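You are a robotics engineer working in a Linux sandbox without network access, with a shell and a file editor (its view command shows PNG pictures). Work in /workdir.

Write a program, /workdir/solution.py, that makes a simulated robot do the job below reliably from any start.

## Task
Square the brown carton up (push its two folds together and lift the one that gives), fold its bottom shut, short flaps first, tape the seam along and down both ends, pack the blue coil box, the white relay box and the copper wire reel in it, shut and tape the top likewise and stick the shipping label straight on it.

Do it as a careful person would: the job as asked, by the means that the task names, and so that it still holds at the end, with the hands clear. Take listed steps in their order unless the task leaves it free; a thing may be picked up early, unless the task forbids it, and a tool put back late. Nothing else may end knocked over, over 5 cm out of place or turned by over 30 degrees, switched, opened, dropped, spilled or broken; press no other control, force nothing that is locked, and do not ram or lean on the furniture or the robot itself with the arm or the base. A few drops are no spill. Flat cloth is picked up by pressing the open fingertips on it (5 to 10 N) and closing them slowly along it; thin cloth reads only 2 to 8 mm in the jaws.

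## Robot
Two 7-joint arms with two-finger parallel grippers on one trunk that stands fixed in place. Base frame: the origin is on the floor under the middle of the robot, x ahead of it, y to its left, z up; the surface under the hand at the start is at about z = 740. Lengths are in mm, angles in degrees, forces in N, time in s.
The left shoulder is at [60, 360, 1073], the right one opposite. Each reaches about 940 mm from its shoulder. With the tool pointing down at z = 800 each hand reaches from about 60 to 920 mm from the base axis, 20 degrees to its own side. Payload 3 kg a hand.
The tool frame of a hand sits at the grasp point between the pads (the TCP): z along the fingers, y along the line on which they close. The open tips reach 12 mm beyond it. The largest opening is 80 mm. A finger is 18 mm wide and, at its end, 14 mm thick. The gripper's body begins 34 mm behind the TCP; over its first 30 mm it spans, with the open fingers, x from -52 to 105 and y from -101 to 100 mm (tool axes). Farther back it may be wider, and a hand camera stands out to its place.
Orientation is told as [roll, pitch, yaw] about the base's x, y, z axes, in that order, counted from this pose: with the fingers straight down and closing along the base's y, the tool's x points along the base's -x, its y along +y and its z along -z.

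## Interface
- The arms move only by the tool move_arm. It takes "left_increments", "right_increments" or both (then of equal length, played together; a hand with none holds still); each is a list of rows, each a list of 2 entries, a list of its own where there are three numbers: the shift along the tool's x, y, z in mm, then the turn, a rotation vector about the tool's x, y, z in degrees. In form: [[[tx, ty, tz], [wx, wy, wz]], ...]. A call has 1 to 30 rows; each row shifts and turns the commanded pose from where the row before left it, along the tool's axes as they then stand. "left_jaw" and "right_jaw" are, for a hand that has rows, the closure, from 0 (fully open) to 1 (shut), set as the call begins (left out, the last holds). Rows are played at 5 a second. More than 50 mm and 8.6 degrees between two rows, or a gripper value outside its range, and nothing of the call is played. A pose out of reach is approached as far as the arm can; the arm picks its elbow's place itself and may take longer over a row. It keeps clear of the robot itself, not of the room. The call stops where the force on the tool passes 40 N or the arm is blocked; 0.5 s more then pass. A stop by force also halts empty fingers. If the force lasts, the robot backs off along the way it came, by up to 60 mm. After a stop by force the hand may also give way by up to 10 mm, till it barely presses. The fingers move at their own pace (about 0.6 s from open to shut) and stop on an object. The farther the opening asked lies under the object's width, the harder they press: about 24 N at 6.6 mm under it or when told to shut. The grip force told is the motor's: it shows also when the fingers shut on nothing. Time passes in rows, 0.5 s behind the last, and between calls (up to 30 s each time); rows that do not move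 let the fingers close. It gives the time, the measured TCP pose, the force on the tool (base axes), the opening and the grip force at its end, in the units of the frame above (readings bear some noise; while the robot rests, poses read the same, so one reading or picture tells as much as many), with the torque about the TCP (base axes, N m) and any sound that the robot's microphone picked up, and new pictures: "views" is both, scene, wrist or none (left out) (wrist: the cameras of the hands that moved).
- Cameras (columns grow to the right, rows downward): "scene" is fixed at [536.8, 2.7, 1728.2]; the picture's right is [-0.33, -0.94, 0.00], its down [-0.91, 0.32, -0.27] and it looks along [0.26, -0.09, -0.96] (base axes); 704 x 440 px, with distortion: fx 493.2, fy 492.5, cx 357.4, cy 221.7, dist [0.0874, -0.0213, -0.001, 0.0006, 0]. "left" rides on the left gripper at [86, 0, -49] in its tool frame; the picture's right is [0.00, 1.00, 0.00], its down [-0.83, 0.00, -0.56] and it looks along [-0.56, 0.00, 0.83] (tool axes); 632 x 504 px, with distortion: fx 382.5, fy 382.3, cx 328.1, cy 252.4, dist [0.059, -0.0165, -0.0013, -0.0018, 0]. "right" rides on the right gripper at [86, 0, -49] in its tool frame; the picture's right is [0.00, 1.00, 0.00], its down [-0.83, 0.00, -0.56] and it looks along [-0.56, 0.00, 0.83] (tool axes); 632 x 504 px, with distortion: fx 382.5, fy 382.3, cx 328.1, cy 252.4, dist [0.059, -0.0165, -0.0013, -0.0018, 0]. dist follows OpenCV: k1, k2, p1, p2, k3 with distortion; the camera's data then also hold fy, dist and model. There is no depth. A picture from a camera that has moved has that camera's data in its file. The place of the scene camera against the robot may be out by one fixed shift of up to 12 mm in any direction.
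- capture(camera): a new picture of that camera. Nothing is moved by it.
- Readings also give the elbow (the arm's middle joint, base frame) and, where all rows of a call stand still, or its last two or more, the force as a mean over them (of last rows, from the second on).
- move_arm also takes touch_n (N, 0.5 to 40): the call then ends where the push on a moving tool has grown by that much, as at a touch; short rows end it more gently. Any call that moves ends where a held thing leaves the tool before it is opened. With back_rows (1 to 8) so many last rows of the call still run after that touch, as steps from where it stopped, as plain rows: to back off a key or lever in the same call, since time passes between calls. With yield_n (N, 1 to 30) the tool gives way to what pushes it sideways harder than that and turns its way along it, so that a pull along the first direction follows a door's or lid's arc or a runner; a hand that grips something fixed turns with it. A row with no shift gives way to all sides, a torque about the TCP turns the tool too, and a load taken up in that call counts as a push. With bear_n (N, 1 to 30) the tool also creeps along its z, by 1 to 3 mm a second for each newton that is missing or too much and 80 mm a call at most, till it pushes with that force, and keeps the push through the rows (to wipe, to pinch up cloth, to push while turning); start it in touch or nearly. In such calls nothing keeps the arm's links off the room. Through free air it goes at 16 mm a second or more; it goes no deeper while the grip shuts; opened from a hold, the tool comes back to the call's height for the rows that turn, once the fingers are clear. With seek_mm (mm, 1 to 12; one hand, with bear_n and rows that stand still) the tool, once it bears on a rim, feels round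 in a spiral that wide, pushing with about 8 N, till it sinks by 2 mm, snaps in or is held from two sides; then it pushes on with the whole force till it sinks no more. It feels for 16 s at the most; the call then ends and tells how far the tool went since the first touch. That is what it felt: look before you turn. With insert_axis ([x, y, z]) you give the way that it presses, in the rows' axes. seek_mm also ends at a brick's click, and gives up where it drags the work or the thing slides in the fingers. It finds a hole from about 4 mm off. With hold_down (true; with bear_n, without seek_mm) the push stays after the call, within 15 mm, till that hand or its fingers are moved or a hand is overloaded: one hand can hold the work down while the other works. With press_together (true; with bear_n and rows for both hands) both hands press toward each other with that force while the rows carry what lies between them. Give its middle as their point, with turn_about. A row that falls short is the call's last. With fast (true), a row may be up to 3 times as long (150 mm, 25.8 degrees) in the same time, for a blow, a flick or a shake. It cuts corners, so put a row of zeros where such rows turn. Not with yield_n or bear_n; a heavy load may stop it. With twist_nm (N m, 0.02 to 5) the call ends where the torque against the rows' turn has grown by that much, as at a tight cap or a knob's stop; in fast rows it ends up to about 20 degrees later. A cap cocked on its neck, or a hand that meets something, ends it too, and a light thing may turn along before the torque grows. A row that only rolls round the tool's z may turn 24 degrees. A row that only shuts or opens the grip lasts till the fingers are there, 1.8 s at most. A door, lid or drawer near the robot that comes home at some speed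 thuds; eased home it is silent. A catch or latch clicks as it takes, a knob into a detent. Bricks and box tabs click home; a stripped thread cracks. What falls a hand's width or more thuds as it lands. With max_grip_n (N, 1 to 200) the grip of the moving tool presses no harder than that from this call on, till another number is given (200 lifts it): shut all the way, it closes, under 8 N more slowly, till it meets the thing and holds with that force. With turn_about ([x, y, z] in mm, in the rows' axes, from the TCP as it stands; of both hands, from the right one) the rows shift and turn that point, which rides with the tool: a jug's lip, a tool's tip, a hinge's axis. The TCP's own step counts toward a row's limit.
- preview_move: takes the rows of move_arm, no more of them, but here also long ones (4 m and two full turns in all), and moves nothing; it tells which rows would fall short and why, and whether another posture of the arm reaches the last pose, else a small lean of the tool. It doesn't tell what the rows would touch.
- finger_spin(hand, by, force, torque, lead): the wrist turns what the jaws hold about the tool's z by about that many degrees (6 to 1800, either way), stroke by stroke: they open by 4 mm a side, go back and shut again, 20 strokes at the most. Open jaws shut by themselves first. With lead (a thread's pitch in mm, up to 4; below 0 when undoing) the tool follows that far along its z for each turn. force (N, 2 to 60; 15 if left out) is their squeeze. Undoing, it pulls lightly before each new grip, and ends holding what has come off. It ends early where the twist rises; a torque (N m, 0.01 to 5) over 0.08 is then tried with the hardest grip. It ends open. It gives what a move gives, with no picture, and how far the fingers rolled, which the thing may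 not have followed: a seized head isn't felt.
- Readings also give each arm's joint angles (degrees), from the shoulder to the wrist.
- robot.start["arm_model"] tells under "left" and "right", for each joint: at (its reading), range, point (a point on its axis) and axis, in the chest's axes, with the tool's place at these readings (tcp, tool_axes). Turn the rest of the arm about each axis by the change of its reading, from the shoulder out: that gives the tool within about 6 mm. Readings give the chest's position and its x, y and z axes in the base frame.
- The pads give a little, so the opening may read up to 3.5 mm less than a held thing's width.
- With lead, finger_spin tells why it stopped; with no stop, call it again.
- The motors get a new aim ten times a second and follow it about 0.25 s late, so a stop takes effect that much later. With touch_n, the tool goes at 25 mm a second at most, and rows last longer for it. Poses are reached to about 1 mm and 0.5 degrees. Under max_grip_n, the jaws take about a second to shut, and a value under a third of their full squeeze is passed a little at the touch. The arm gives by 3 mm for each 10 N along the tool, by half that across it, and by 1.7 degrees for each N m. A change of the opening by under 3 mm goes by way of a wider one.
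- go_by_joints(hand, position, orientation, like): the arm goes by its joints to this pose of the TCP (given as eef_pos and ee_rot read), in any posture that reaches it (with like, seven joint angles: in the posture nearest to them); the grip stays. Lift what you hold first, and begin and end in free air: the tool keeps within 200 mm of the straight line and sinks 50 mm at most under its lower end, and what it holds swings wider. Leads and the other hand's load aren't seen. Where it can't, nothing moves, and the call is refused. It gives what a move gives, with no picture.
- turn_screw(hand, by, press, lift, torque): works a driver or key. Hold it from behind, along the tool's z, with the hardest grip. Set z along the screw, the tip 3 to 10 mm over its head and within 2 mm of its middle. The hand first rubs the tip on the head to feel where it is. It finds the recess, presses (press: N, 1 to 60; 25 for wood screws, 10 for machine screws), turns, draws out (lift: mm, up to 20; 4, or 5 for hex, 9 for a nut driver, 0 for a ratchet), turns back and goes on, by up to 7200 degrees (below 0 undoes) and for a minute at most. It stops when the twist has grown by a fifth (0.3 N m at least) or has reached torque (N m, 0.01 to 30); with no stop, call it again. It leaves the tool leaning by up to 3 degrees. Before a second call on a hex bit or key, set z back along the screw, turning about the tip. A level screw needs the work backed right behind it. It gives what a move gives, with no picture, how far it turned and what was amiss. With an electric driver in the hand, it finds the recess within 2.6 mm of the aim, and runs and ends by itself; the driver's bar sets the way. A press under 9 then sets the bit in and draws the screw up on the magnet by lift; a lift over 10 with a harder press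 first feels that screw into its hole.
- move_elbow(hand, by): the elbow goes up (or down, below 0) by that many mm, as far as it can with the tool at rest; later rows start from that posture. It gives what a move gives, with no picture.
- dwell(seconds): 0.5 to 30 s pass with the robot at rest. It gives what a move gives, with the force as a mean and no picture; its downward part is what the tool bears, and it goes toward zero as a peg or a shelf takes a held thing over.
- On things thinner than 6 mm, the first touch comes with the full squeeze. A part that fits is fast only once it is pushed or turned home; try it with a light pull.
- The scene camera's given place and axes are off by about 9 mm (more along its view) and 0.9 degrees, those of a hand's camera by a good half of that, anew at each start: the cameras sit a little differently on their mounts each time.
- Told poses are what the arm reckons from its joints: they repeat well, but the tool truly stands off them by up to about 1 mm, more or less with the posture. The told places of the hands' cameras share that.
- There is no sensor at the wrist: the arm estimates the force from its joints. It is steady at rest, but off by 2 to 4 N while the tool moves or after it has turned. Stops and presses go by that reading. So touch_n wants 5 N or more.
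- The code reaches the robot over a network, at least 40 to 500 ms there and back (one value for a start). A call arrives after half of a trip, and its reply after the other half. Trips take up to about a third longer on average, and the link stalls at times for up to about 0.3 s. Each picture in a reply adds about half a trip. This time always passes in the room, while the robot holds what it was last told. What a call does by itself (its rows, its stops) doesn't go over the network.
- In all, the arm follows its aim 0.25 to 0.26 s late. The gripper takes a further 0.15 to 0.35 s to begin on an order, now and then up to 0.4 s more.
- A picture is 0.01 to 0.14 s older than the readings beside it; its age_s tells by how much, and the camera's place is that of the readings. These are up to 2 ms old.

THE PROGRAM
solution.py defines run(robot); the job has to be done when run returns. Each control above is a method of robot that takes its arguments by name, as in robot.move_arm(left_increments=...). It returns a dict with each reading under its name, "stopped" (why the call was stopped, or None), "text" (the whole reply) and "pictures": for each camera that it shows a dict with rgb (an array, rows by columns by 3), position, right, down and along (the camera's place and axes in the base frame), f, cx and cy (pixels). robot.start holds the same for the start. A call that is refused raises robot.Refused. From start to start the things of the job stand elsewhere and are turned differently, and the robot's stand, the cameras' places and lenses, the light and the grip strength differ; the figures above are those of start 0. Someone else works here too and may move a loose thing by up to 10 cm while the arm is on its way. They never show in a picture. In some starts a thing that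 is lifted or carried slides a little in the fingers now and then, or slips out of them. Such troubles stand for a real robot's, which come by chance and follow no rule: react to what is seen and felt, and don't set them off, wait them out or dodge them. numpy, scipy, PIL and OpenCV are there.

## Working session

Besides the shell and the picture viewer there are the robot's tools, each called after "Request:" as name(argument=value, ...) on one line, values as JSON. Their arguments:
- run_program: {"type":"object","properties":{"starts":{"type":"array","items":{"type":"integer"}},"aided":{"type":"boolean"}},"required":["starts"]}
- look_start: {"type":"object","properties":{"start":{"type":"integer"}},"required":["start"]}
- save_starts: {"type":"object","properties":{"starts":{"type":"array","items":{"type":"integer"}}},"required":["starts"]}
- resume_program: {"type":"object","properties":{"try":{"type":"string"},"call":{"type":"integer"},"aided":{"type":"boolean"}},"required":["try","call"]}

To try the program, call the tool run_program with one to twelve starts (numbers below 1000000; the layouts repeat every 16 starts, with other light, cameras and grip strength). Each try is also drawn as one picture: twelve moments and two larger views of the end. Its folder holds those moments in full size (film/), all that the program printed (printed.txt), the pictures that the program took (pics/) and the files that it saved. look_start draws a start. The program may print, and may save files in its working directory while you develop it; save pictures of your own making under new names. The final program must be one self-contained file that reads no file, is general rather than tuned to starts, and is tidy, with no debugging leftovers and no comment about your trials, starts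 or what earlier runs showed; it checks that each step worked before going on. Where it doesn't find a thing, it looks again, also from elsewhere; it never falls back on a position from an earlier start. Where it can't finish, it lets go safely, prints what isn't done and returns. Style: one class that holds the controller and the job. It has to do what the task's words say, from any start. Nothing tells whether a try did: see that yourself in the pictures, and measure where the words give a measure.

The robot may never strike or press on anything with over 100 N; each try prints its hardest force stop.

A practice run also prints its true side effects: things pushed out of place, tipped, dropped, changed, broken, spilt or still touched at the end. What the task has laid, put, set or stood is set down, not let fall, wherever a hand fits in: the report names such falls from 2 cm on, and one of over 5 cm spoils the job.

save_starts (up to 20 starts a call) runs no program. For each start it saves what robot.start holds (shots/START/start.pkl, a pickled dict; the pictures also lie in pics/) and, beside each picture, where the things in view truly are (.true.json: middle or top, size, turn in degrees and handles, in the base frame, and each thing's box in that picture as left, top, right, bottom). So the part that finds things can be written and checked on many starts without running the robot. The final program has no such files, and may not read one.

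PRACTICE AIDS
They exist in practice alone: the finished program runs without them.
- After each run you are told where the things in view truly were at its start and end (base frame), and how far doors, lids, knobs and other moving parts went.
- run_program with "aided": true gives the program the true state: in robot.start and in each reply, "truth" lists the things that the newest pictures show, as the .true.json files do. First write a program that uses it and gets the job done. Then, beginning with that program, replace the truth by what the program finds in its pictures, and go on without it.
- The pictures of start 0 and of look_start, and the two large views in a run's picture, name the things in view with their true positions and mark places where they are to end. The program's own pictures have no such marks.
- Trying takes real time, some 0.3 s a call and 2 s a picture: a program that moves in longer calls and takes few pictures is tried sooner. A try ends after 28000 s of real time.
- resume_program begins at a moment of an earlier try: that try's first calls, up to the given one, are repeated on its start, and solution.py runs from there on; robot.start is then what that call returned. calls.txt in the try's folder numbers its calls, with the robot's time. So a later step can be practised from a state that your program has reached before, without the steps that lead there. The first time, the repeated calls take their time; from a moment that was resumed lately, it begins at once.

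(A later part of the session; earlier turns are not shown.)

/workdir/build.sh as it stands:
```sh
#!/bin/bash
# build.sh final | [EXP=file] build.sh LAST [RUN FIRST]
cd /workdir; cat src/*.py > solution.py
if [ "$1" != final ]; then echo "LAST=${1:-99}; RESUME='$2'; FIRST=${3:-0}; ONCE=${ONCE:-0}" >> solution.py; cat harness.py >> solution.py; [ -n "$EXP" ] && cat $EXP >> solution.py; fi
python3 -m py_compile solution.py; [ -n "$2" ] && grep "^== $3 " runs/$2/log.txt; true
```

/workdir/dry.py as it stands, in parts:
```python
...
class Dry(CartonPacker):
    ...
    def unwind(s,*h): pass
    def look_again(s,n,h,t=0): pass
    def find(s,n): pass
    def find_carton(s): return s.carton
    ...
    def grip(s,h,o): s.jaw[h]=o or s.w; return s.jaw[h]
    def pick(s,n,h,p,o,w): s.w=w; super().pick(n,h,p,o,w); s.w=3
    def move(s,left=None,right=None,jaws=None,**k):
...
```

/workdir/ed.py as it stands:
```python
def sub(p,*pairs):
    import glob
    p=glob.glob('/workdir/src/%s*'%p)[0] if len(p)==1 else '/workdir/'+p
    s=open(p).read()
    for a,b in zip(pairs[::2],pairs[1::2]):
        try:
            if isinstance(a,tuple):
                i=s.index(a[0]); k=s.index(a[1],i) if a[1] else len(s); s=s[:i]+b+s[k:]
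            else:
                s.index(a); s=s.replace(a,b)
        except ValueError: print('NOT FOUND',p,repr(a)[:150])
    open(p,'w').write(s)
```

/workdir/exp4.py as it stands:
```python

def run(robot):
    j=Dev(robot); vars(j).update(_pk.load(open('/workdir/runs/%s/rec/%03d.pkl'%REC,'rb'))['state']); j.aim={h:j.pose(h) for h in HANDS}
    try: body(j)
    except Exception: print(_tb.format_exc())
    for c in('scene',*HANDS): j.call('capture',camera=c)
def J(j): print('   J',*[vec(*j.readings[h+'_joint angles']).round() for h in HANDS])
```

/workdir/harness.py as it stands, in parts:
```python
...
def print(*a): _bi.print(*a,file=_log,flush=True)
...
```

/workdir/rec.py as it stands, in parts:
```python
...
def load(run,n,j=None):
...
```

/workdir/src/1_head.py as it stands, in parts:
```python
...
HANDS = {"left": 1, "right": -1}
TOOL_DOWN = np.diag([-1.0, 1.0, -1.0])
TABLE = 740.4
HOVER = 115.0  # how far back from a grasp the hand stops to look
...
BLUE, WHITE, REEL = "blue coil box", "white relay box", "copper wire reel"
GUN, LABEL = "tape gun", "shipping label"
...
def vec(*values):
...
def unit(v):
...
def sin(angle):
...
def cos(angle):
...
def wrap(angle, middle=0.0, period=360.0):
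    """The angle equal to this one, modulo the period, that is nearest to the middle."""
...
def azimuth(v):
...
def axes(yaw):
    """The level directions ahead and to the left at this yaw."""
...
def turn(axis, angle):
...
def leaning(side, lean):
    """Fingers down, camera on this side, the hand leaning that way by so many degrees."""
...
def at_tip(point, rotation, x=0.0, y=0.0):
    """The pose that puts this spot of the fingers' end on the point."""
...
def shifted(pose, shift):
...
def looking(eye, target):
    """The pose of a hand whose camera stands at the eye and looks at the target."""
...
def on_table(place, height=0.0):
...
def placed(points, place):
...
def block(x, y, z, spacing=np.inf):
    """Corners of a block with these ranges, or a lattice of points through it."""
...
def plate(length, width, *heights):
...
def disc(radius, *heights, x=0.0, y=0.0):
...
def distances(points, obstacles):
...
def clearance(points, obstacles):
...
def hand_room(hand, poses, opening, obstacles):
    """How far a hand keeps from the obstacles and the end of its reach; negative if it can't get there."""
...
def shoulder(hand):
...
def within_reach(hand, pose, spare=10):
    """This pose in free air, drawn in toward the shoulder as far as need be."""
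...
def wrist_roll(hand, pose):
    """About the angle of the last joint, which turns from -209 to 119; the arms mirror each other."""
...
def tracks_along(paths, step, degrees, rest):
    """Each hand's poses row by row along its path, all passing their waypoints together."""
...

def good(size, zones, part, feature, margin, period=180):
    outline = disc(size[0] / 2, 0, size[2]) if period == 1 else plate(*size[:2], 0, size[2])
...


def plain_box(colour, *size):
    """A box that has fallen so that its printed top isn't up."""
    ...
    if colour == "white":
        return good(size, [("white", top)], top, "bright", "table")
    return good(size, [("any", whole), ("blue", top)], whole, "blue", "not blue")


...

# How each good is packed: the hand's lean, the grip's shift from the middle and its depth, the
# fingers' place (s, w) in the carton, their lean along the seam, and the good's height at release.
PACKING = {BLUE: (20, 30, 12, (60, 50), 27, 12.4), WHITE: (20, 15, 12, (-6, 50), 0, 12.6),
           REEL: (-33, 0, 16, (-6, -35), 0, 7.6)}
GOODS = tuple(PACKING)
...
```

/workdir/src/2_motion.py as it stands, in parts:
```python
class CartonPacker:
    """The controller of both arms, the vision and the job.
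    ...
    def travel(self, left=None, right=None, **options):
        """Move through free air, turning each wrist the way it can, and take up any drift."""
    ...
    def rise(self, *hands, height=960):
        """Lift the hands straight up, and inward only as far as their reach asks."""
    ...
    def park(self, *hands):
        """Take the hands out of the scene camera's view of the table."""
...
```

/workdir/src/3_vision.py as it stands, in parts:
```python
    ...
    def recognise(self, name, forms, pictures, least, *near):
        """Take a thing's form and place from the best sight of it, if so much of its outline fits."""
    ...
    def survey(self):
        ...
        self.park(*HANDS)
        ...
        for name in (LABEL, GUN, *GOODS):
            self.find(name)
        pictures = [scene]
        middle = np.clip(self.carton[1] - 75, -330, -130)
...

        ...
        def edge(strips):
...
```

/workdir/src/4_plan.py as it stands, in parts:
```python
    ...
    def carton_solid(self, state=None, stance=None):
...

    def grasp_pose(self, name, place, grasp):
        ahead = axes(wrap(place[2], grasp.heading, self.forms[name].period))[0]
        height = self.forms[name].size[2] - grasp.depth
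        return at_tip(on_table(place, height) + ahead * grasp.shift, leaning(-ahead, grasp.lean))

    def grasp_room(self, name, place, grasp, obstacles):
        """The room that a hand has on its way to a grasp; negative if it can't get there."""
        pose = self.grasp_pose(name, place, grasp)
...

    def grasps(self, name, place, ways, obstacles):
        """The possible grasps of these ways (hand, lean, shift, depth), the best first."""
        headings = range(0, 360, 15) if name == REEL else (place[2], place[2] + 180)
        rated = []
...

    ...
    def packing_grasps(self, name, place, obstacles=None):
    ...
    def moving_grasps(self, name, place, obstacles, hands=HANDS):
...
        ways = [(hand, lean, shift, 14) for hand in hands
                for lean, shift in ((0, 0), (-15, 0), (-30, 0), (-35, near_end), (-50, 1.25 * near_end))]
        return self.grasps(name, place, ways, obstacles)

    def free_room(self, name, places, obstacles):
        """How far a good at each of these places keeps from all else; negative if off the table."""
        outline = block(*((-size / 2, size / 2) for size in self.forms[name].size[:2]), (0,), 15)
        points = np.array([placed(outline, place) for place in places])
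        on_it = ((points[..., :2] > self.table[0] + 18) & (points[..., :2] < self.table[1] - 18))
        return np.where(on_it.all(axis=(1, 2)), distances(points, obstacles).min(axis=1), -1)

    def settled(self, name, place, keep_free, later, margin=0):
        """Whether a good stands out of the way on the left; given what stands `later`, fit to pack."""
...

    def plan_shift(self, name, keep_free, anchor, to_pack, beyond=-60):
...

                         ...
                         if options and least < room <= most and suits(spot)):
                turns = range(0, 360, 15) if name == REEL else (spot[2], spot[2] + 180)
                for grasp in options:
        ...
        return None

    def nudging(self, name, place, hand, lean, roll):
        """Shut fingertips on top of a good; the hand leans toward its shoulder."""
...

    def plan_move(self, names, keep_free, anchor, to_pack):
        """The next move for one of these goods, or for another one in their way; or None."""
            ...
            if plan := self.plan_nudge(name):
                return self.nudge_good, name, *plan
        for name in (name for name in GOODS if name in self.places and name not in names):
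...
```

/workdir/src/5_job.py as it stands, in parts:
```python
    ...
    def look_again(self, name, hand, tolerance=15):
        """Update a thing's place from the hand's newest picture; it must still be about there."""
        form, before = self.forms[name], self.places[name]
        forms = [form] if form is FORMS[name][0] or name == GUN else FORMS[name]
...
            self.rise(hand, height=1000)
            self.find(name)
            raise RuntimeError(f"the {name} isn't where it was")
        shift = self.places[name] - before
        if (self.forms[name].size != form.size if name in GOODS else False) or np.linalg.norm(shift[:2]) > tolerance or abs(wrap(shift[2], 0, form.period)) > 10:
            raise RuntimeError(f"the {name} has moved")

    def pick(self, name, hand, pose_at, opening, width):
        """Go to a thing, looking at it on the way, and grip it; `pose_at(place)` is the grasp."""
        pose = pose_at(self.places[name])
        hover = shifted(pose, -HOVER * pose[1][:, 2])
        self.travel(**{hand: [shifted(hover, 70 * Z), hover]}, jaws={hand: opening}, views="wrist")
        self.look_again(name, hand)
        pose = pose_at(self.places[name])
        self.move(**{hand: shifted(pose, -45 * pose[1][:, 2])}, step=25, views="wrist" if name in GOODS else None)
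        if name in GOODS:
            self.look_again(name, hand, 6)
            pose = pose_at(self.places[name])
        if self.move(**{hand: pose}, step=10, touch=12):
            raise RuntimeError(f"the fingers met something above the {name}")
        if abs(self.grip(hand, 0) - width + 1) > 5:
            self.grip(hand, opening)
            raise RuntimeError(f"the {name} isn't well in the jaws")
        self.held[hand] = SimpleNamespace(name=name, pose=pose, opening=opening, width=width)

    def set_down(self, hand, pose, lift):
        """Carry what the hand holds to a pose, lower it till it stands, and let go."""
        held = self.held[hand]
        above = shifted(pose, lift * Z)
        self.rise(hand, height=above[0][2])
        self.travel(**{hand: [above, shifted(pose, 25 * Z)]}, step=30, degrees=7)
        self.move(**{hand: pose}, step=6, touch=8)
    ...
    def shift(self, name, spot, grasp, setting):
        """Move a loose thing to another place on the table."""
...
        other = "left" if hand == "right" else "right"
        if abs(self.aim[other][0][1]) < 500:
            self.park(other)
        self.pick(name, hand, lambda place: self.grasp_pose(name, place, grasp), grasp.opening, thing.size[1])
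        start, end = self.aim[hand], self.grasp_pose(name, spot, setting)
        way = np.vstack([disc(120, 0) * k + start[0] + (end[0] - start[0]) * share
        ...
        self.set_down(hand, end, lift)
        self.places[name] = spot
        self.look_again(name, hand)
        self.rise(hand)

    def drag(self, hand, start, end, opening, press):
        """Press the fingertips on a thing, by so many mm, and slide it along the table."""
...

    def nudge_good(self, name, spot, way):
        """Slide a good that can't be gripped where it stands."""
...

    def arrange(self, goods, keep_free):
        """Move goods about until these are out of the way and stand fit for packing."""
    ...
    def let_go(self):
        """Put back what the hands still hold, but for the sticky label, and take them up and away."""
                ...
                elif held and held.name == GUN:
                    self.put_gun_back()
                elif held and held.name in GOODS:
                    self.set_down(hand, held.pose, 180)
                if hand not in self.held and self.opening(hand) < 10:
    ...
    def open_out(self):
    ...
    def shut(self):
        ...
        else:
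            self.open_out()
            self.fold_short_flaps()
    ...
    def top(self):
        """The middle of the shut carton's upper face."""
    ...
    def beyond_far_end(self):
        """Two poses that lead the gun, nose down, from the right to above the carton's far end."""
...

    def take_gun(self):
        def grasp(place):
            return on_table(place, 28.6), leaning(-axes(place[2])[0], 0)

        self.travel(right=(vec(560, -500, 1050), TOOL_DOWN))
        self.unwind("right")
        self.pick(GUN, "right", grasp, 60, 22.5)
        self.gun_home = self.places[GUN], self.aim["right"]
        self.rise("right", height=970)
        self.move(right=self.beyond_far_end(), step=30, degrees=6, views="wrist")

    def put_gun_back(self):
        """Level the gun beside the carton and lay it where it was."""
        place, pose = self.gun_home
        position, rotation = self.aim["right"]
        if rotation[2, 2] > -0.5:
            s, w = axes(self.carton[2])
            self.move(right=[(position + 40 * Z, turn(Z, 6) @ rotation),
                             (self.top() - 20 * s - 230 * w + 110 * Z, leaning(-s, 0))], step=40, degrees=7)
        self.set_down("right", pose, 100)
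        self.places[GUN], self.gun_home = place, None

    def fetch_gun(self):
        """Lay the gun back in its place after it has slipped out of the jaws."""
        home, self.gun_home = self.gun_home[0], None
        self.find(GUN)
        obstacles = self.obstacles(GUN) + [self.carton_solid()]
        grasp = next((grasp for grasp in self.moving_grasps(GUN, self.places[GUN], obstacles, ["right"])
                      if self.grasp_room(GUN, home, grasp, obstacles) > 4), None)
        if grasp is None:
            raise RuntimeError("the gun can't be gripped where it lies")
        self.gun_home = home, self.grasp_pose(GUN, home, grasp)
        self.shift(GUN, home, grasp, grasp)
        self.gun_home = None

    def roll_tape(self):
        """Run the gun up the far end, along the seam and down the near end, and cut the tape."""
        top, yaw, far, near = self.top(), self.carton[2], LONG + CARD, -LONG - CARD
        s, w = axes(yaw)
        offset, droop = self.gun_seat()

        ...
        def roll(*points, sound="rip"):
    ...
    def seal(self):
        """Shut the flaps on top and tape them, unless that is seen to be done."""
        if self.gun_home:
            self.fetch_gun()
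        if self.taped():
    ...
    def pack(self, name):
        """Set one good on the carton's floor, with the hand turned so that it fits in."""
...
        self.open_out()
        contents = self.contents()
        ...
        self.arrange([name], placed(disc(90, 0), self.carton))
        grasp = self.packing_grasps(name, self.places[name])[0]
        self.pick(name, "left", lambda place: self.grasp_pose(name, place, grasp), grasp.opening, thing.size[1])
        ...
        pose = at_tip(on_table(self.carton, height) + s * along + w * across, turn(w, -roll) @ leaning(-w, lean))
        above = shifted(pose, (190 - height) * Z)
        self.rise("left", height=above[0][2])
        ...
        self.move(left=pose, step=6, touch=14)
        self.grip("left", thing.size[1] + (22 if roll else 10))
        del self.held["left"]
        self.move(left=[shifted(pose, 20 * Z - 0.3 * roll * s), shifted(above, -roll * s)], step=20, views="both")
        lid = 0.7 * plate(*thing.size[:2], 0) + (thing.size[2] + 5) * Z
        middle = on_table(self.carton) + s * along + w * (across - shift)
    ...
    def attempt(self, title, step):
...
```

```bash
cd /workdir; cat > /tmp/e.py <<'E'
from ed import sub
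sub('1',
('def good(size','def plain_box'),'''def form_of(size, zones, margin, parts, feature, solids=None, period=180, grip=0, presses=None):
    """One way in which a thing may lie.

    `size` is that of the part to grip, which is `grip` ahead of its place. `zones` are areas of
    one tone each, painted in order inside a `margin`. The outline of `parts` is an edge in
    `feature`. `solids` are obstacles, and `presses` are spots (ahead, up) to slide it by.
    """
    solids = solids or [plate(*size[:2], 0, size[2])]
    rims = [solid[ConvexHull(solid[:, :2]).vertices] * (1, 1, 0) for solid in solids]
    footprint = np.vstack([np.vstack(np.linspace(rim, np.roll(rim, 1, axis=0), 2 + 24 // len(rim))[1:])
                           for rim in rims])
    return SimpleNamespace(size=size, zones=zones, margin=margin, parts=parts, feature=feature,
                           solids=solids, period=period, grip=grip, footprint=footprint,
                           presses=presses or [(0, size[2])])


''',
('''        return good(size, [("white"''','# How each good is packed'),'''        return form_of(size, [("white", top)], "table", [top], "bright")
    return form_of(size, [("any", whole), ("blue", top)], "not blue", [whole], "blue")


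# The forms of each thing, the usual one first. The gun's place is that of the grip on its handle;
# its second form is face down. The label's yaw points from its free end into the feeder.
FORMS = {
    BLUE: [form_of((95, 52, 36), [("blue", plate(95, 52, 36)), ("light", plate(80, 38, 36))], "not blue",
                   [plate(80, 38, 36)], "not blue"),
           plain_box("blue", 95, 36, 52), plain_box("blue", 95, 52, 36)],
    WHITE: [form_of((70, 45, 34), [("white", plate(70, 45, 34)), ("print", plate(48, 26, 34))], "table",
                    [plate(70, 45, 34)], "bright"),
            plain_box("white", 70, 34, 45), plain_box("white", 70, 45, 34)],
    REEL: [form_of((50, 50, 40), [("dark", disc(25, 40))], "not dark",
                   [disc(25, 40)], "dark", [disc(25, 0, 40)], period=1),
           form_of((50, 40, 50), [("any", plate(50, 40, 5, 45)), ("card", plate(26, 20, 45))], "not card",
                   [disc(23, -17, 17)[:, [0, 2, 1]] + 25 * Z], "card")],
    GUN: [form_of((40, 22.5, 30.6),
                  [("card", disc(52, 52, x=74, y=26.5)), ("red", disc(35, 53, x=74, y=26.5)),
                   ("red", block((-110, 8), (-10, 10), (43,)))], "not red",
                  [disc(35.5, 53, x=74, y=26.5), block((-116, 14), (-10, 10), (15, 42))], "red",
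                  [disc(54, 0, 58, x=74, y=26.5), block((-116, 30), (-11, 40), (0, 44)),
                   block((110, 192), (-50, 10), (0, 58))], period=360, presses=[(0, 42), (-90, 28)]),
          form_of((40, 22.5, 20),
                  [("card", disc(52, 56, x=72, y=-26.5)), ("any", block((-5, 185), (-45, 45), (60,))),
                   ("not card", block((10, 100), (-25, 5), (58,))),
                   ("red", block((-110, -8), (-10, 10), (32,)))], "not red",
                  [block((-116, -2), (-10, 10), (-13, 13)) @ turn(Y, 5) + 24 * Z], "red",
                  [disc(54, 0, 64, x=74, y=-26.5), block((-116, 30), (-40, 11), (0, 50)),
                   block((110, 192), (-10, 50), (0, 72))], period=360, grip=-95,
                  presses=[(-25, 35), (-60, 32), (-95, 29)])],
    LABEL: [form_of((100, 64, 75),
                    [("dark", block((-14, 92), (-58, 58), (74.6,))), ("light", plate(100, 64, 74.6))], "any",
                    [plate(100, 64, 74.6)], "bright",
                    [block((-26, 96), (-61, 61), (0, 75)), plate(100, 64, 0, 75)], period=360)],
}

''')
sub('4',
('    def grasp_pose','    def grasp_room'),'''    def grasp_pose(self, name, place, grasp):
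        form = self.forms[name]
        ahead = axes(wrap(place[2], grasp.heading, min(form.period, 180)))[0]
        middle = placed(vec(form.grip, 0, form.size[2] - grasp.depth), place)
        return at_tip(middle + ahead * grasp.shift, leaning(-ahead, grasp.lean))

''',
'headings = range(0, 360, 15) if name == REEL else (place[2], place[2] + 180)','headings = place[2] + np.arange(0, 360, np.clip(self.forms[name].period, 15, 180))',
'''        near_end = (self.forms[name].size[0] / 2 - 20) * (name != REEL)
        ways = [(hand, lean, shift, 14) for hand in hands
''','''        near_end = (self.forms[name].size[0] / 2 - 20) * (name != REEL)
        ways = [(hand, lean, shift, 14) for hand in (["right"] if name == GUN else hands)
''',
('    def free_room','    def settled'),'''    def free_room(self, name, places, obstacles):
        """How far a thing at each of these places keeps from all else; negative if at the table's edge."""
        points = np.array([placed(self.forms[name].footprint, place) for place in places])
        inside = np.minimum(points[..., :2] - self.table[0], self.table[1] - points[..., :2]).min(axis=2)
        return np.minimum(distances(points, obstacles), 10 * (inside - 16)).min(axis=1)

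''',
'turns = range(0, 360, 15) if name == REEL else (spot[2], spot[2] + 180)','turns = spot[2] + np.arange(0, 360, max(thing.period, 15))',
('    def nudging','    def plan_move('),'''    def nudging(self, place, hand, lean, roll, press):
        """Shut fingertips on top of a thing; the hand leans toward its shoulder."""
        point = placed(vec(press[0], 0, press[1]), place)
        rotation = leaning(axes(azimuth(point - shoulder(hand)))[0], -lean) @ turn(Z, -HANDS[hand] * roll)
        return at_tip(point + Z * (abs(rotation[2, :2]) @ (9, 14)), rotation)

    def plan_nudge(self, name):
        """A near place to slide a thing to, where it can be gripped, and the hand's way; or None."""
        start, obstacles = self.places[name], self.obstacles(name) + [self.carton_solid()]
        if self.moving_grasps(name, start, obstacles):
            return None
        least = min(8, self.free_room(name, [start], obstacles)[0] - 2)
        ways = list(product(HANDS, (0, 20, 35, 45), (180, 90, 270, 45, 20, 0), self.forms[name].presses))
        for distance, heading in product((40, 60, 80, 110, 150), range(0, 360, 20)):
            path = [start + axes(heading)[0] * distance * share for share in (0, 0.25, 0.5, 0.75, 1)]
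            if (self.free_room(name, path, obstacles).min() > least
                    and all(self.moving_grasps(name, place, obstacles) for place in path[-2:])):
                for way in sorted(ways, key=lambda way: way[1]):
                    if hand_room(way[0], [self.nudging(place, *way) for place in path[::2]], 4, obstacles) > 3:
                        return path[-1], way
        return None

    def plan_return(self):
        """The next move that brings the gun, face up, toward its own place."""
        start, obstacles = self.places[GUN], self.obstacles(GUN) + [self.carton_solid()]
        grasps = self.moving_grasps(GUN, start, obstacles)
        if not grasps and (plan := self.plan_nudge(GUN)):
            return self.nudge, *plan
        face_down = self.forms[GUN].grip != 0
        for offset in product((0, -40), (0, 50, 100), (0, -15, -30, -45)):
            spot = self.gun_home + offset
            if clearance(placed(FORMS[GUN][0].footprint, spot), obstacles) < 10 * any(offset):
                continue
            for grasp in grasps:
                setting = SimpleNamespace(**vars(grasp))
                setting.heading += spot[2] - start[2] + 180 * face_down
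                setting.lean *= not face_down
                if (self.grasp_room(GUN, spot, setting, obstacles) > 4
                        and wrist_roll("right", self.grasp_pose(GUN, spot, setting)) > -182):
                    return self.turn_face_up if face_down else self.shift, spot, grasp, setting
        raise RuntimeError("the gun can't be gripped where it lies")

''',
'self.nudge_good','self.nudge')
sub('5',
('        form, before = ','    def set_down'),'''        form, before = self.forms[name], self.places[name]
        forms = [form] if form is FORMS[name][0] else FORMS[name]
        if not self.recognise(name, forms, [self.pictures[hand]], 0.4, before, 40):
            self.rise(hand, height=1000)
            self.find(name)
            raise RuntimeError(f"the {name} isn't where it was")
        shift = self.places[name] - before
        if (self.forms[name].size != form.size or np.linalg.norm(shift[:2]) > tolerance
                or abs(wrap(shift[2], 0, form.period)) > 10):
            raise RuntimeError(f"the {name} has moved")

    def pick(self, name, grasp, looks):
        """Go to a thing, looking at it so many times on the way, and grip it."""
        hand, width = grasp.hand, self.forms[name].size[1]

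        def backed(distance):
            pose = self.grasp_pose(name, self.places[name], grasp)
            return shifted(pose, -distance * pose[1][:, 2])

        self.travel(**{hand: [shifted(backed(HOVER), 70 * Z), backed(HOVER)]}, jaws={hand: grasp.opening},
                    views="wrist" if looks else None)
        if looks:
            self.look_again(name, hand)
        self.move(**{hand: backed(45)}, step=25, views="wrist" if looks > 1 else None)
        if looks > 1:
            self.look_again(name, hand, 6)
        if self.move(**{hand: backed(0)}, step=10, touch=12):
            raise RuntimeError(f"the fingers met something above the {name}")
        if abs(self.grip(hand, 0) - width + 1) > 5:
            self.grip(hand, grasp.opening)
            raise RuntimeError(f"the {name} isn't well in the jaws")
        self.held[hand] = SimpleNamespace(name=name, pose=backed(0), opening=grasp.opening, width=width)

''',
'''        hand, thing = grasp.hand, self.forms[name]
        other''','''        hand = grasp.hand
        other''',
'        self.pick(name, hand, lambda place: self.grasp_pose(name, place, grasp), grasp.opening, thing.size[1])\n','        self.pick(name, grasp, 2 * (name in GOODS))\n',
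'''        self.places[name] = spot
        self.look_again(name, hand)
        self.rise(hand)
''','''        self.places[name] = spot
        if name in GOODS:
            self.look_again(name, hand)
        self.rise(hand)
''',
('    def nudge_good','    def arrange'),'''    def nudge(self, name, spot, way):
        """Slide a thing that can't be gripped where it lies."""
        hand = way[0]
        self.park("left" if hand == "right" else "right")
        if name in GOODS:
            pose = self.nudging(self.places[name], *way)
            self.travel(**{hand: shifted(pose, 60 * Z - HOVER * pose[1][:, 2])}, jaws={hand: 80}, views="wrist")
            self.look_again(name, hand)
        self.drag(hand, *(self.nudging(place, *way) for place in (self.places[name], spot)), 4, 4)
        self.places[name] = spot
        self.rise(hand)
        self.find(name)

''',
('    def take_gun','    def roll_tape'),'''    def take_gun(self):
        self.travel(right=(vec(560, -500, 1050), TOOL_DOWN))
        self.unwind("right")
        self.pick(GUN, SimpleNamespace(hand="right", lean=0, shift=0, depth=14, opening=60,
                                       heading=self.places[GUN][2]), 1)
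        self.gun_home = self.places[GUN]
        self.rise("right", height=970)
        self.move(right=self.beyond_far_end(), step=30, degrees=6, views="wrist")

    def put_gun_back(self):
        """Level the gun beside the carton and lay it where it was taken."""
        position, rotation = self.aim["right"]
        if rotation[2, 2] > -0.5:
            s, w = axes(self.carton[2])
            self.move(right=[(position + 40 * Z, turn(Z, 6) @ rotation),
                             (self.top() + 40 * s - 230 * w + 110 * Z, leaning(-s, 0))], step=40, degrees=7)
        self.set_down("right", self.held["right"].pose, 100)

    def turn_face_up(self, name, spot, grasp, setting):
        """Lift the gun by the end of its handle till it hangs, and lay it down on its other face."""
        position, rotation = self.grasp_pose(name, spot, setting)
        ahead, left = axes(spot[2])

        def at(forward, up, lean):
            return position + forward * ahead + up * Z, turn(left, -lean) @ rotation

        self.pick(name, grasp, 0)
        try:
            self.rise("right", height=at(0, 320, 0)[0][2])
            self.move(right=(at(40, 320, 0)[0], self.aim["right"][1]), step=20)
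            self.travel(right=[at(40, 320, 0), at(150, 310, 45)], step=20)
            self.move(right=[at(150, 282, 45), at(70, 245, 40), at(0, 195, 30), at(0, 100, 15), at(0, 10, 0)],
                      step=15, degrees=5, rest=2)
        finally:
            self.held.pop("right", None)
            self.grip("right", grasp.opening)
        self.rise("right")

    def fetch_gun(self):
        """See that the gun lies in its place; bring it back if it has slipped out of the jaws."""
        for _ in range(7):
            self.find(GUN)
            if self.forms[GUN] is FORMS[GUN][0] and (abs(self.places[GUN] - self.gun_home) < (15, 15, 8)).all():
                self.gun_home = None
                return
            middle = on_table(self.places[GUN])
            eye = middle + 330 * Z + 170 * unit(vec(300, -600, TABLE) - middle)
            self.travel(right=within_reach("right", looking(eye, middle)), jaws={"right": 80}, views="wrist")
            self.recognise(GUN, [self.forms[GUN]], [self.pictures["right"]], 0.6, self.places[GUN], 20)
            action, *plan = self.plan_return()
            action(GUN, *plan)
        raise RuntimeError("the gun isn't back in its place")

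''',
'''        if self.gun_home:
            self.fetch_gun()''','''        if self.gun_home is not None:
            self.fetch_gun()''',
'''        self.put_gun_back()
        self.rise(*HANDS, height=1000)''','''        self.put_gun_back()
        self.gun_home = None
        self.rise(*HANDS, height=1000)''',
'''        thing = self.forms[name]
        self.open_out()''','''        self.open_out()''',
'''                self.find(name)
            except RuntimeError:''','''                self.find(name, 0.75 if fallen_in else 0.5)
            except RuntimeError:''',
('        grasp = self.packing_grasps(name, self.places[name])[0]','        above = shifted(pose, (190'),'''        self.pick(name, self.packing_grasps(name, self.places[name])[0], 2)
        del self.places[name]
        length, width, tall = self.forms[name].size
        lean, shift, depth, (along, across), roll, height = PACKING[name]
        height += (tall - depth) * cos(roll) + width / 2 * sin(roll)
        s, w = axes(self.carton[2])
        pose = at_tip(on_table(self.carton, height) + s * along + w * across, turn(w, -roll) @ leaning(-w, lean))
''',
'thing.size[1] + (22 if roll else 10)','width + (22 if roll else 10)',
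'0.7 * plate(*thing.size[:2], 0) + (thing.size[2] + 5) * Z','0.7 * plate(length, width, 0) + (tall + 5) * Z')
sub('dry.py',"def pick(s,n,h,p,o,w): s.w=w; super().pick(n,h,p,o,w); s.w=3","def pick(s,n,g,l): s.w=s.forms[n].size[1]; super().pick(n,g,l); s.w=3","def find(s,n): pass","def find(s,n,*a): pass")
sub('exp4.py',"j.aim={h:j.pose(h) for h in HANDS}","j.aim={h:j.pose(h) for h in HANDS}; j.forms={n:FORMS[n][k] for n,k in getattr(j,'formno',{n:0 for n in FORMS}).items()}")
E
./py /tmp/e.py
cat > t2.py <<'E'
from rec import *
for run,n,home in (('066_start30',132,(766.4,-547.8,-6.2)),('066_start33',117,(729.4,-593,-8.9)),('066_start39',245,(734.2,-562.3,9.2))):
    j=load(run,n); j.gun_home=vec(*home); j.recognise(GUN,FORMS[GUN],[j.pictures['scene']],.5)
    for k in range(4):
        t=time.time(); a,*p=j.plan_return(); print(run,j.places[GUN],a.__name__,p[0],[{k:np.round(v) if k!='hand' else v for k,v in vars(x).items() if k in('lean','heading')} if hasattr(x,'lean') else x for x in p[1:]],'%.1fs'%(time.time()-t))
        j.places[GUN]=p[0]
        if a.__name__=='turn_face_up': j.forms[GUN]=FORMS[GUN][0]
        if a.__name__!='nudge' and abs(p[0]-home).max()<1: break
E
./py t2.py; time ./py dry.py 0 1 2 3 4 5 6 7 8 9 10 11 12 13 14 15 | cut -c1-200
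```

```text
066_start30 [ 641.3 -539.3   24.6] turn_face_up [ 766.4 -547.8  -21.2] [{'lean': np.int64(0), 'heading': np.float64(25.0)}, {'lean': np.int64(0), 'heading': np.float64(159.0)}] 0.0s
066_start30 [ 766.4 -547.8  -21.2] shift [ 766.4 -547.8   -6.2] [{'lean': np.int64(0), 'heading': np.float64(-21.0)}, {'lean': np.int64(0), 'heading': np.float64(-6.0)}] 0.0s
066_start33 [ 915.7 -303.4  -60.7] nudge [ 885.7 -355.4  -60.7] [('right', 20, 180, (-25, 35))] 0.3s
066_start33 [ 885.7 -355.4  -60.7] turn_face_up [ 729.4 -593.    -8.9] [{'lean': np.int64(0), 'heading': np.float64(119.0)}, {'lean': np.int64(0), 'heading': np.float64(351.0)}] 0.0s
066_start39 [ 696.6 -632.9   56.6] turn_face_up [ 734.2 -562.3    9.2] [{'lean': np.int64(0), 'heading': np.float64(237.0)}, {'lean': np.int64(0), 'heading': np.float64(369.0)}] 0.0s
drag:1329 l goods 0:-5 6:-4 8:-4 12:-4
drag:1330 l feeder 0:9 6:3
drag:1330 l goods 0:3 6:-4 8:-4 12:-4
pop_open:1417 l table all 12
pop_open:1418 l table all 9
pop_open:1418 r table all 10
pop_open:1421 l table all 9
pop_open:1429 l table all 9
pop_open:1433 l table all 11
overfold:1442 l table all 11
overfold:1443 l table all 9
overfold:1444 l table all 9
overfold:1447 l table all 9
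splay:1557 l reach all 10
fold_short_flaps:1581 r reach all 10
shut:1640 hands all -3
shut:1642 hands all 3
roll_tape:1739 hands all 0
roll_tape:1742 hands all -4
take_label:1847 l feeder all 2
stick_label:1871 hands all 0
stick_label:1872 hands all 7
stick_label:1874 hands all 11
stick_label:1878 hands all 4
pick:1282 l reach 1:5 4:10 6:3
pick:1286 l reach 1:10 6:8
pick:1289 l reach 1:7 8:10 13:10
set_down:1300 l reach 1:10
take_gun:1666 r reach 2:2 13:-16
set_down:1301 r reach 4:10 13:10
set_down:1302 r reach 4:6 13:5
stick_label:1870 r reach 4:10
pick:1289 l feeder 6:4 7:10 12:10 13:9 14:9
drag:1329 l feeder 6:3 8:11
drag:1331 l feeder 6:12
drag:1331 l goods all 4
pop_open:1417 r gun 6:11
tumble:1464 l feeder 6:8
tumble:1467 l feeder 6:8
tumble:1468 l feeder 6:8
tumble:1471 l reach 6:8
tumble:1471 l feeder 6:11
tumble:1472 l reach 6:7
tumble:1472 l feeder 6:6
tumble:1476 l reach 6:9
tumble:1476 l feeder 6:6
roll_tape:1745 l feeder 6:9
pick:1282 r reach 13:12
pick:1289 r reach 13:7
set_down:1301 r feeder 13:12
set_down:1302 r feeder 13:11
set_down:1305 r reach 13:11
pack:1811 l reach 14:-8
real	3m1.529s
user	2m58.842s
sys	0m2.537s
```

```bash
cd /workdir; ./show.py 066_start21 -a 95-135 | grep -v "spot\|bottom up s" | grep -n "take_gun\|shut\|put_gun\|roll_tape" | cut -c1-150 | head -30; ls runs/066_start21/rec | tr '\n' ' ' | cut -c1-400
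```

```text
12:105 326.9 shut>fold_short_flaps l[550 -53 978] e1.2 F[0 -1 1] w55.9 r[794 -196 982] e2.0 F[1 1 4] w56.2
13:106 332.1 shut>fold_short_flaps l[614 -90 908] e2.5 F[3 -4 5] w55.9 r[739 -163 905] e1.6 F[0 1 7] w56.1
14:107 335.4 shut>fold_short_flaps l[607 -86 1050] e1.0 F[-1 -1 0] w55.9 r[756 -173 1026] e3.2 F[1 0 3] w56.2
15:108 338.5 shut>fold_short_flaps r[608 -320 1100] e1.5 F[1 0 1] w56.2 PIC
16:109 343.4 seal>shut l[704 -94 978] e1.3 F[2 -2 -2] w80.0
17:110 345.6 seal>shut l[705 -94 913] e4.3 F[3 -1 9] w80.0
18:111 347.9 shut>fold_right_flap r[615 -287 946] e1.5 F[1 -1 -4] w40.2
19:112 354.4 shut>fold_right_flap r[689 -164 933] e3.1 F[-2 -5 6] w40.2
20:113 356.5 seal>shut l[683 -12 1028] e2.1 F[0 0 1] w80.0 PIC
21:114 361.9 seal>shut l[679 26 957] e1.5 F[0 -2 1] w43.9
22:115 367.8 seal>shut l[607 -93 933] e10.5 F[-3 3 18] w43.9
23:116 370.8 seal>shut r[607 -320 1100] e2.1 F[0 1 1] w40.2 PIC
24:117 374.4 seal>take_gun r[560 -499 1049] e1.2 F[1 0 -1] w40.2
25:118 378.1 take_gun>pick r[728 -670 883] e1.7 F[1 1 -2] w60.1 PIC
26:119 380.7 take_gun>pick r[730 -674 813] e1.7 F[0 1 0] w60.1
27:120 383.4 take_gun>pick r[730 -674 768] e1.8 F[1 0 0] w60.1
29:122 388.4 take_gun>rise r[731 -674 968] e2.0 F[0 1 -4] w22.1 T0.01 el1253
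30:123 395.4 seal>take_gun r[842 -227 1116] e2.3 F[2 3 -10] w21.9 T0.36 el1291 PIC
35:125 398.8 seal>roll_tape r[824 -214 1051] e2.0 F[3 4 -8] w22.1 T0.55 el1284
40:130 411.4 roll_tape>roll r[767 -181 1105] e2.8 F[5 2 -8] w22.6 T-0.20 el1337 rip
001.pkl 002.pkl 003.pkl 004.pkl 005.pkl 006.pkl 007.pkl 014.pkl 016.pkl 017.pkl 024.pkl 026.pkl 027.pkl 034.pkl 036.pkl 037.pkl 044.pkl 046.pkl 049.pkl 054.pkl 065.pkl 075.pkl 077.pkl 085.pkl 088.pkl 094.pkl 100.pkl 104.pkl 108.pkl 113.pkl 116.pkl 118.pkl 123.pkl 155.pkl 157.pkl 160.pkl 161.pkl 163.pkl 171.pkl 179.pkl 182.pkl 190.pkl 196.pkl 200.pkl 204.pkl 205.pkl 206.pkl 207.pkl 215.pkl 216.pkl 
```

```bash
cd /workdir; cat exp4.py > /tmp/x.py; cat >> /tmp/x.py <<'E'
REC=('066_start21',116)
FR=(.3,.5,.75,1,.4,.62)
def T(j):
    for t in j.fresh:
        if 'gun' in t['name']: print('   T',t['centre'],t['yaw'],t['tilt'])
def body(j):
    whole=j.beyond_far_end
    for f in FR:
        def part():
            tr=tracks_along({'right':[j.aim['right'],*whole()]},30,6,0)['right']; return tr[1:1+max(1,int(f*(len(tr)-1)))]
        j.beyond_far_end=part; print('== drop',f)
        j.take_gun(); j.grip('right',40); j.held.clear(); j.let_go()
        ok=CartonPacker.attempt(j,'fetch',j.fetch_gun); T(j)
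        if not ok: break
E
EXP=/tmp/x.py ./build.sh 10
```

```text
(no output)
```

Request:
resume_program(try="066_start21", call=116, aided=true)

```text
start 21: the program ran to its end; ended at 930 s after 119 calls; force stops 0; side effects: none; picture: runs/074_start21/film.png
truly, at the start (base frame, mm): brown carton middle [799.0, -300.0, 742.0], turned -95.0 degrees; blue coil box middle [705.0, -53.0, 758.0], turned -149.0 degrees; brown carton inside top [755.0, -296.0, 818.0], turned -95.0 degrees; white relay box middle [641.0, 225.0, 757.0], turned 54.0 degrees; copper wire reel middle [701.0, 53.0, 760.0], turned -165.0 degrees; shipping label middle [854.0, 15.0, 815.0], turned -101.0 degrees; brown carton front bottom flap middle [711.0, -292.0, 742.0], turned to 0.0 degrees (shut 90.0, open 0.0); brown carton back bottom flap middle [698.0, -442.0, 751.0], turned to 0.0 degrees (shut 90.0, open 0.0); brown carton left bottom flap middle [718.0, -258.0, 748.0], turned to 0.0 degrees (shut 90.0, open 0.0); brown carton right bottom flap middle [699.0, -477.0, 744.0], turned to -0.0 degrees (shut 90.0, open 0.0); brown carton back wall middle [786.0, -450.0, 751.0], turned to 178.0 degrees (shut 90.0, open 0.0); brown carton left wall middle [803.0, -265.0, 748.0], turned to 2.0 degrees (shut 90.0, open 0.0); brown carton left top flap middle [887.0, -273.0, 748.0], turned to 0.0 degrees (shut 90.0, open 0.0); brown carton front top flap middle [888.0, -308.0, 742.0], turned to 0.0 degrees (shut 90.0, open 0.0); brown carton back top flap middle [875.0, -457.0, 751.0], turned to 0.0 degrees (shut 90.0, open 0.0); red tape gun middle [762.0, -648.0, 769.0], turned 12.0 degrees
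truly, at the end (base frame, mm): brown carton middle [644.0, -197.0, 866.0], turned -31.0 degrees; blue coil box middle [705.0, 167.0, 758.0], turned 150.0 degrees; brown carton inside top [684.0, -131.0, 911.0], turned -31.0 degrees; white relay box middle [601.0, 295.0, 757.0], turned 90.0 degrees; copper wire reel middle [600.0, 191.0, 760.0], turned -165.0 degrees; shipping label middle [854.0, 15.0, 815.0], turned -101.0 degrees
truly, parts that move: brown carton front bottom flap turns from 90 (shut) to 0 (open) degrees: 0 at the start, -109 to 90.9 on the way, 45.9 at the end; brown carton back bottom flap turns from 90 (shut) to 0 (open) degrees: 0 at the start, -104.6 to 90.3 on the way, 47.6 at the end; brown carton left bottom flap turns from 90 (shut) to 0 (open) degrees: 0 at the start, 0 to 123.4 on the way, 88.6 at the end; brown carton right bottom flap turns from 90 (shut) to 0 (open) degrees: -0 at the start, -0 to 123.9 on the way, 88.6 at the end; brown carton back wall turns from 90 (shut) to 0 (open) degrees: 178 at the start, 45 to 178 on the way, 92.4 at the end; brown carton left wall turns from 90 (shut) to 0 (open) degrees: 2 at the start, 2 to 135 on the way, 87.6 at the end; brown carton left top flap turns from 90 (shut) to 0 (open) degrees: 0 at the start, 0 to 0 on the way, 0 at the end; brown carton front top flap turns from 90 (shut) to 0 (open) degrees: 0 at the start, -0.1 to 1.3 on the way, 0.9 at the end
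```

```bash
cd /workdir; grep -v "inhand\|^   F\|File\|~~\|take_gun\|let_go\|None err None\|find>park\|pick" runs/074_start21/log.txt | cut -c1-150 | sed 's/body>//' | head -90
```

```text
== drop 0.3
      spot tape gun 0 right [ 731.6 -673.7   11.2] sc0.85 sh0.73 err [ 1.8 -1.5 -0.8] 
124 390.6 grip r[ 736 -549 1026] e1.4 F[ 0  3 -4] w39.9 T0.08 el1205 thud 
      spot tape gun 1 scene [ 846.6 -330.3  -52. ] sc0.30 sh0.44 err None 
129 406.8 fetch_gun>find l[ 560  199 1060] e0.7 F[-3  0  1] w43.9  PIC
131 415.8 fetch_gun>find r[ 562 -480 1060] e1.5 F[-1  1 -1] w39.9  PIC
133 426.2 fetch_gun>find r[ 560 -200 1059] e0.9 F[-1  2 -1] w39.9  PIC
      spot tape gun 1 right [ 853.6 -337.8  -49.7] sc0.60 sh0.43 err None 
135 436.8 fetch_gun>find l[ 560  319 1060] e0.6 F[-1  0 -1] w43.9  PIC
137 445.4 fetch_gun>find r[ 562 -560 1059] e2.2 F[0 0 1] w39.9  PIC
      spot tape gun 1 scene [ 846.6 -330.3  -52. ] sc0.30 sh0.44 err None 
      spot tape gun 1 right [ 853.6 -337.8  -49.7] sc0.60 sh0.43 err None 
Trying to fetch: the tape gun isn't seen
      spot tape gun 1 scene [ 846.6 -330.3  -52. ] sc0.30 sh0.44 err None 
143 484.8 fetch_gun>find l[ 561  200 1060] e1.1 F[-2  0  1] w43.9  PIC
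145 492.7 fetch_gun>find r[ 561 -480 1059] e1.4 F[-2  0  0] w39.9  PIC
147 501.0 fetch_gun>find r[ 560 -200 1060] e0.5 F[-3  1  0] w39.9  PIC
      spot tape gun 1 right [ 853.1 -337.7  -51. ] sc0.59 sh0.46 err None 
149 509.8 fetch_gun>find l[ 560  320 1059] e1.4 F[ 0 -1 -1] w43.9  PIC
151 518.1 fetch_gun>find r[ 562 -560 1059] e2.1 F[-1 -1  3] w39.9  PIC
      spot tape gun 1 scene [ 846.6 -330.3  -52. ] sc0.30 sh0.44 err None 
      spot tape gun 1 right [ 853.1 -337.7  -51. ] sc0.59 sh0.46 err None 
Trying to fetch: the tape gun isn't seen
      spot tape gun 1 scene [ 846.6 -330.3  -52. ] sc0.31 sh0.44 err None 
156 552.3 fetch_gun>find l[ 561  200 1060] e0.9 F[-2  0 -1] w43.9  PIC
158 560.2 fetch_gun>find r[ 561 -481 1059] e1.8 F[-1  1 -1] w39.9  PIC
160 570.3 fetch_gun>find r[ 559 -200 1060] e0.7 F[ 0  2 -1] w39.9  PIC
      spot tape gun 1 right [ 853.  -337.9  -51.8] sc0.59 sh0.50 err None 
162 579.6 fetch_gun>find l[ 560  319 1059] e1.1 F[0 0 0] w43.9  PIC
164 587.8 fetch_gun>find r[ 562 -561 1059] e2.2 F[-1  0  1] w39.9  PIC
      spot tape gun 1 scene [ 846.6 -330.3  -52. ] sc0.31 sh0.44 err None 
      spot tape gun 1 right [ 853.  -337.9  -51.8] sc0.59 sh0.50 err None 
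Trying to fetch: the tape gun isn't seen
      spot tape gun 1 scene [ 846.5 -330.3  -52. ] sc0.31 sh0.44 err None 
169 617.2 fetch_gun>find l[ 561  200 1060] e0.9 F[-3  2  0] w43.9  PIC
171 625.4 fetch_gun>find r[ 561 -480 1060] e1.2 F[-1  0 -2] w39.9  PIC
173 634.0 fetch_gun>find r[ 560 -200 1060] e0.7 F[-1  0 -2] w39.9  PIC
      spot tape gun 1 right [ 853.6 -338.5  -52.2] sc0.59 sh0.49 err None 
175 643.2 fetch_gun>find l[ 560  320 1059] e0.9 F[-1  0 -1] w43.9  PIC
177 651.5 fetch_gun>find r[ 562 -561 1059] e2.1 F[1 0 1] w39.9  PIC
      spot tape gun 1 scene [ 846.5 -330.3  -52. ] sc0.31 sh0.44 err None 
      spot tape gun 1 right [ 853.6 -338.5  -52.2] sc0.59 sh0.49 err None 
Trying to fetch: the tape gun isn't seen
      spot tape gun 1 scene [ 846.6 -330.4  -52. ] sc0.30 sh0.44 err None 
182 680.1 fetch_gun>find l[ 561  200 1059] e0.9 F[-2  0  1] w43.9  PIC
184 688.3 fetch_gun>find r[ 561 -481 1059] e1.9 F[ 0 -1 -1] w39.9  PIC
186 697.1 fetch_gun>find r[ 560 -200 1060] e0.7 F[ 0 -1 -1] w39.9  PIC
      spot tape gun 1 right [ 853.3 -337.8  -51.8] sc0.60 sh0.50 err None 
188 705.9 fetch_gun>find l[ 560  320 1059] e1.1 F[ 0  1 -1] w43.9  PIC
190 713.8 fetch_gun>find r[ 561 -561 1059] e1.9 F[-1 -1  0] w39.9  PIC
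      spot tape gun 1 scene [ 846.6 -330.4  -52. ] sc0.30 sh0.44 err None 
      spot tape gun 1 right [ 853.3 -337.8  -51.8] sc0.60 sh0.50 err None 
Trying to fetch: the tape gun isn't seen
      spot tape gun 1 scene [ 846.6 -330.4  -52. ] sc0.30 sh0.44 err None 
195 743.5 fetch_gun>find l[ 560  200 1060] e0.5 F[-1  0  1] w43.9  PIC
197 751.6 fetch_gun>find r[ 562 -481 1059] e1.9 F[ 0  0 -1] w39.9  PIC
199 760.5 fetch_gun>find r[ 559 -201 1060] e1.1 F[ 1  1 -2] w39.9  PIC
      spot tape gun 1 right [ 853.2 -338.2  -51.6] sc0.60 sh0.49 err None 
201 769.0 fetch_gun>find l[ 560  319 1059] e1.4 F[-2  1  0] w43.9  PIC
203 776.6 fetch_gun>find r[ 562 -560 1060] e1.7 F[0 1 2] w39.9  PIC
      spot tape gun 1 scene [ 846.6 -330.4  -52. ] sc0.30 sh0.44 err None 
      spot tape gun 1 right [ 853.2 -338.2  -51.6] sc0.60 sh0.49 err None 
Trying to fetch: the tape gun isn't seen
      spot tape gun 1 scene [ 846.5 -330.3  -52. ] sc0.30 sh0.44 err None 
208 806.6 fetch_gun>find l[ 560  200 1060] e0.4 F[-1  2  0] w43.9  PIC
210 815.1 fetch_gun>find r[ 561 -481 1059] e1.9 F[1 1 0] w39.9  PIC
212 824.2 fetch_gun>find r[ 559 -201 1059] e1.1 F[ 1  0 -2] w39.9  PIC
      spot tape gun 1 right [ 853.9 -337.9  -49.9] sc0.58 sh0.41 err None 
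214 833.3 fetch_gun>find l[ 560  320 1059] e0.8 F[1 0 1] w43.9  PIC
216 841.3 fetch_gun>find r[ 562 -561 1060] e2.1 F[-2  1  1] w39.9  PIC
      spot tape gun 1 scene [ 846.5 -330.3  -52. ] sc0.30 sh0.44 err None 
      spot tape gun 1 right [ 853.9 -337.9  -49.9] sc0.58 sh0.41 err None 
Trying to fetch: the tape gun isn't seen
      spot tape gun 1 scene [ 846.4 -330.2  -52. ] sc0.30 sh0.44 err None 
221 871.9 fetch_gun>find l[ 560  200 1059] e0.8 F[-2  1  0] w43.9  PIC
223 880.2 fetch_gun>find r[ 561 -480 1059] e1.3 F[-2  0 -2] w39.9  PIC
225 889.0 fetch_gun>find r[ 559 -201 1060] e1.0 F[-1  1 -1] w39.9  PIC
      spot tape gun 1 right [ 853.3 -338.3  -52.2] sc0.60 sh0.49 err None 
227 898.3 fetch_gun>find l[ 560  320 1059] e0.7 F[-1  1 -1] w43.9  PIC
229 906.1 fetch_gun>find r[ 562 -561 1060] e1.9 F[0 0 2] w39.9  PIC
      spot tape gun 1 scene [ 846.4 -330.2  -52. ] sc0.30 sh0.44 err None 
      spot tape gun 1 right [ 853.3 -338.3  -52.2] sc0.60 sh0.49 err None 
Trying to fetch: the tape gun isn't seen
```

```bash
cd /workdir; ./py rec.py 074_start21 2 1 128:s 131:r 133:r 137:r
```

```text
(no output)
```

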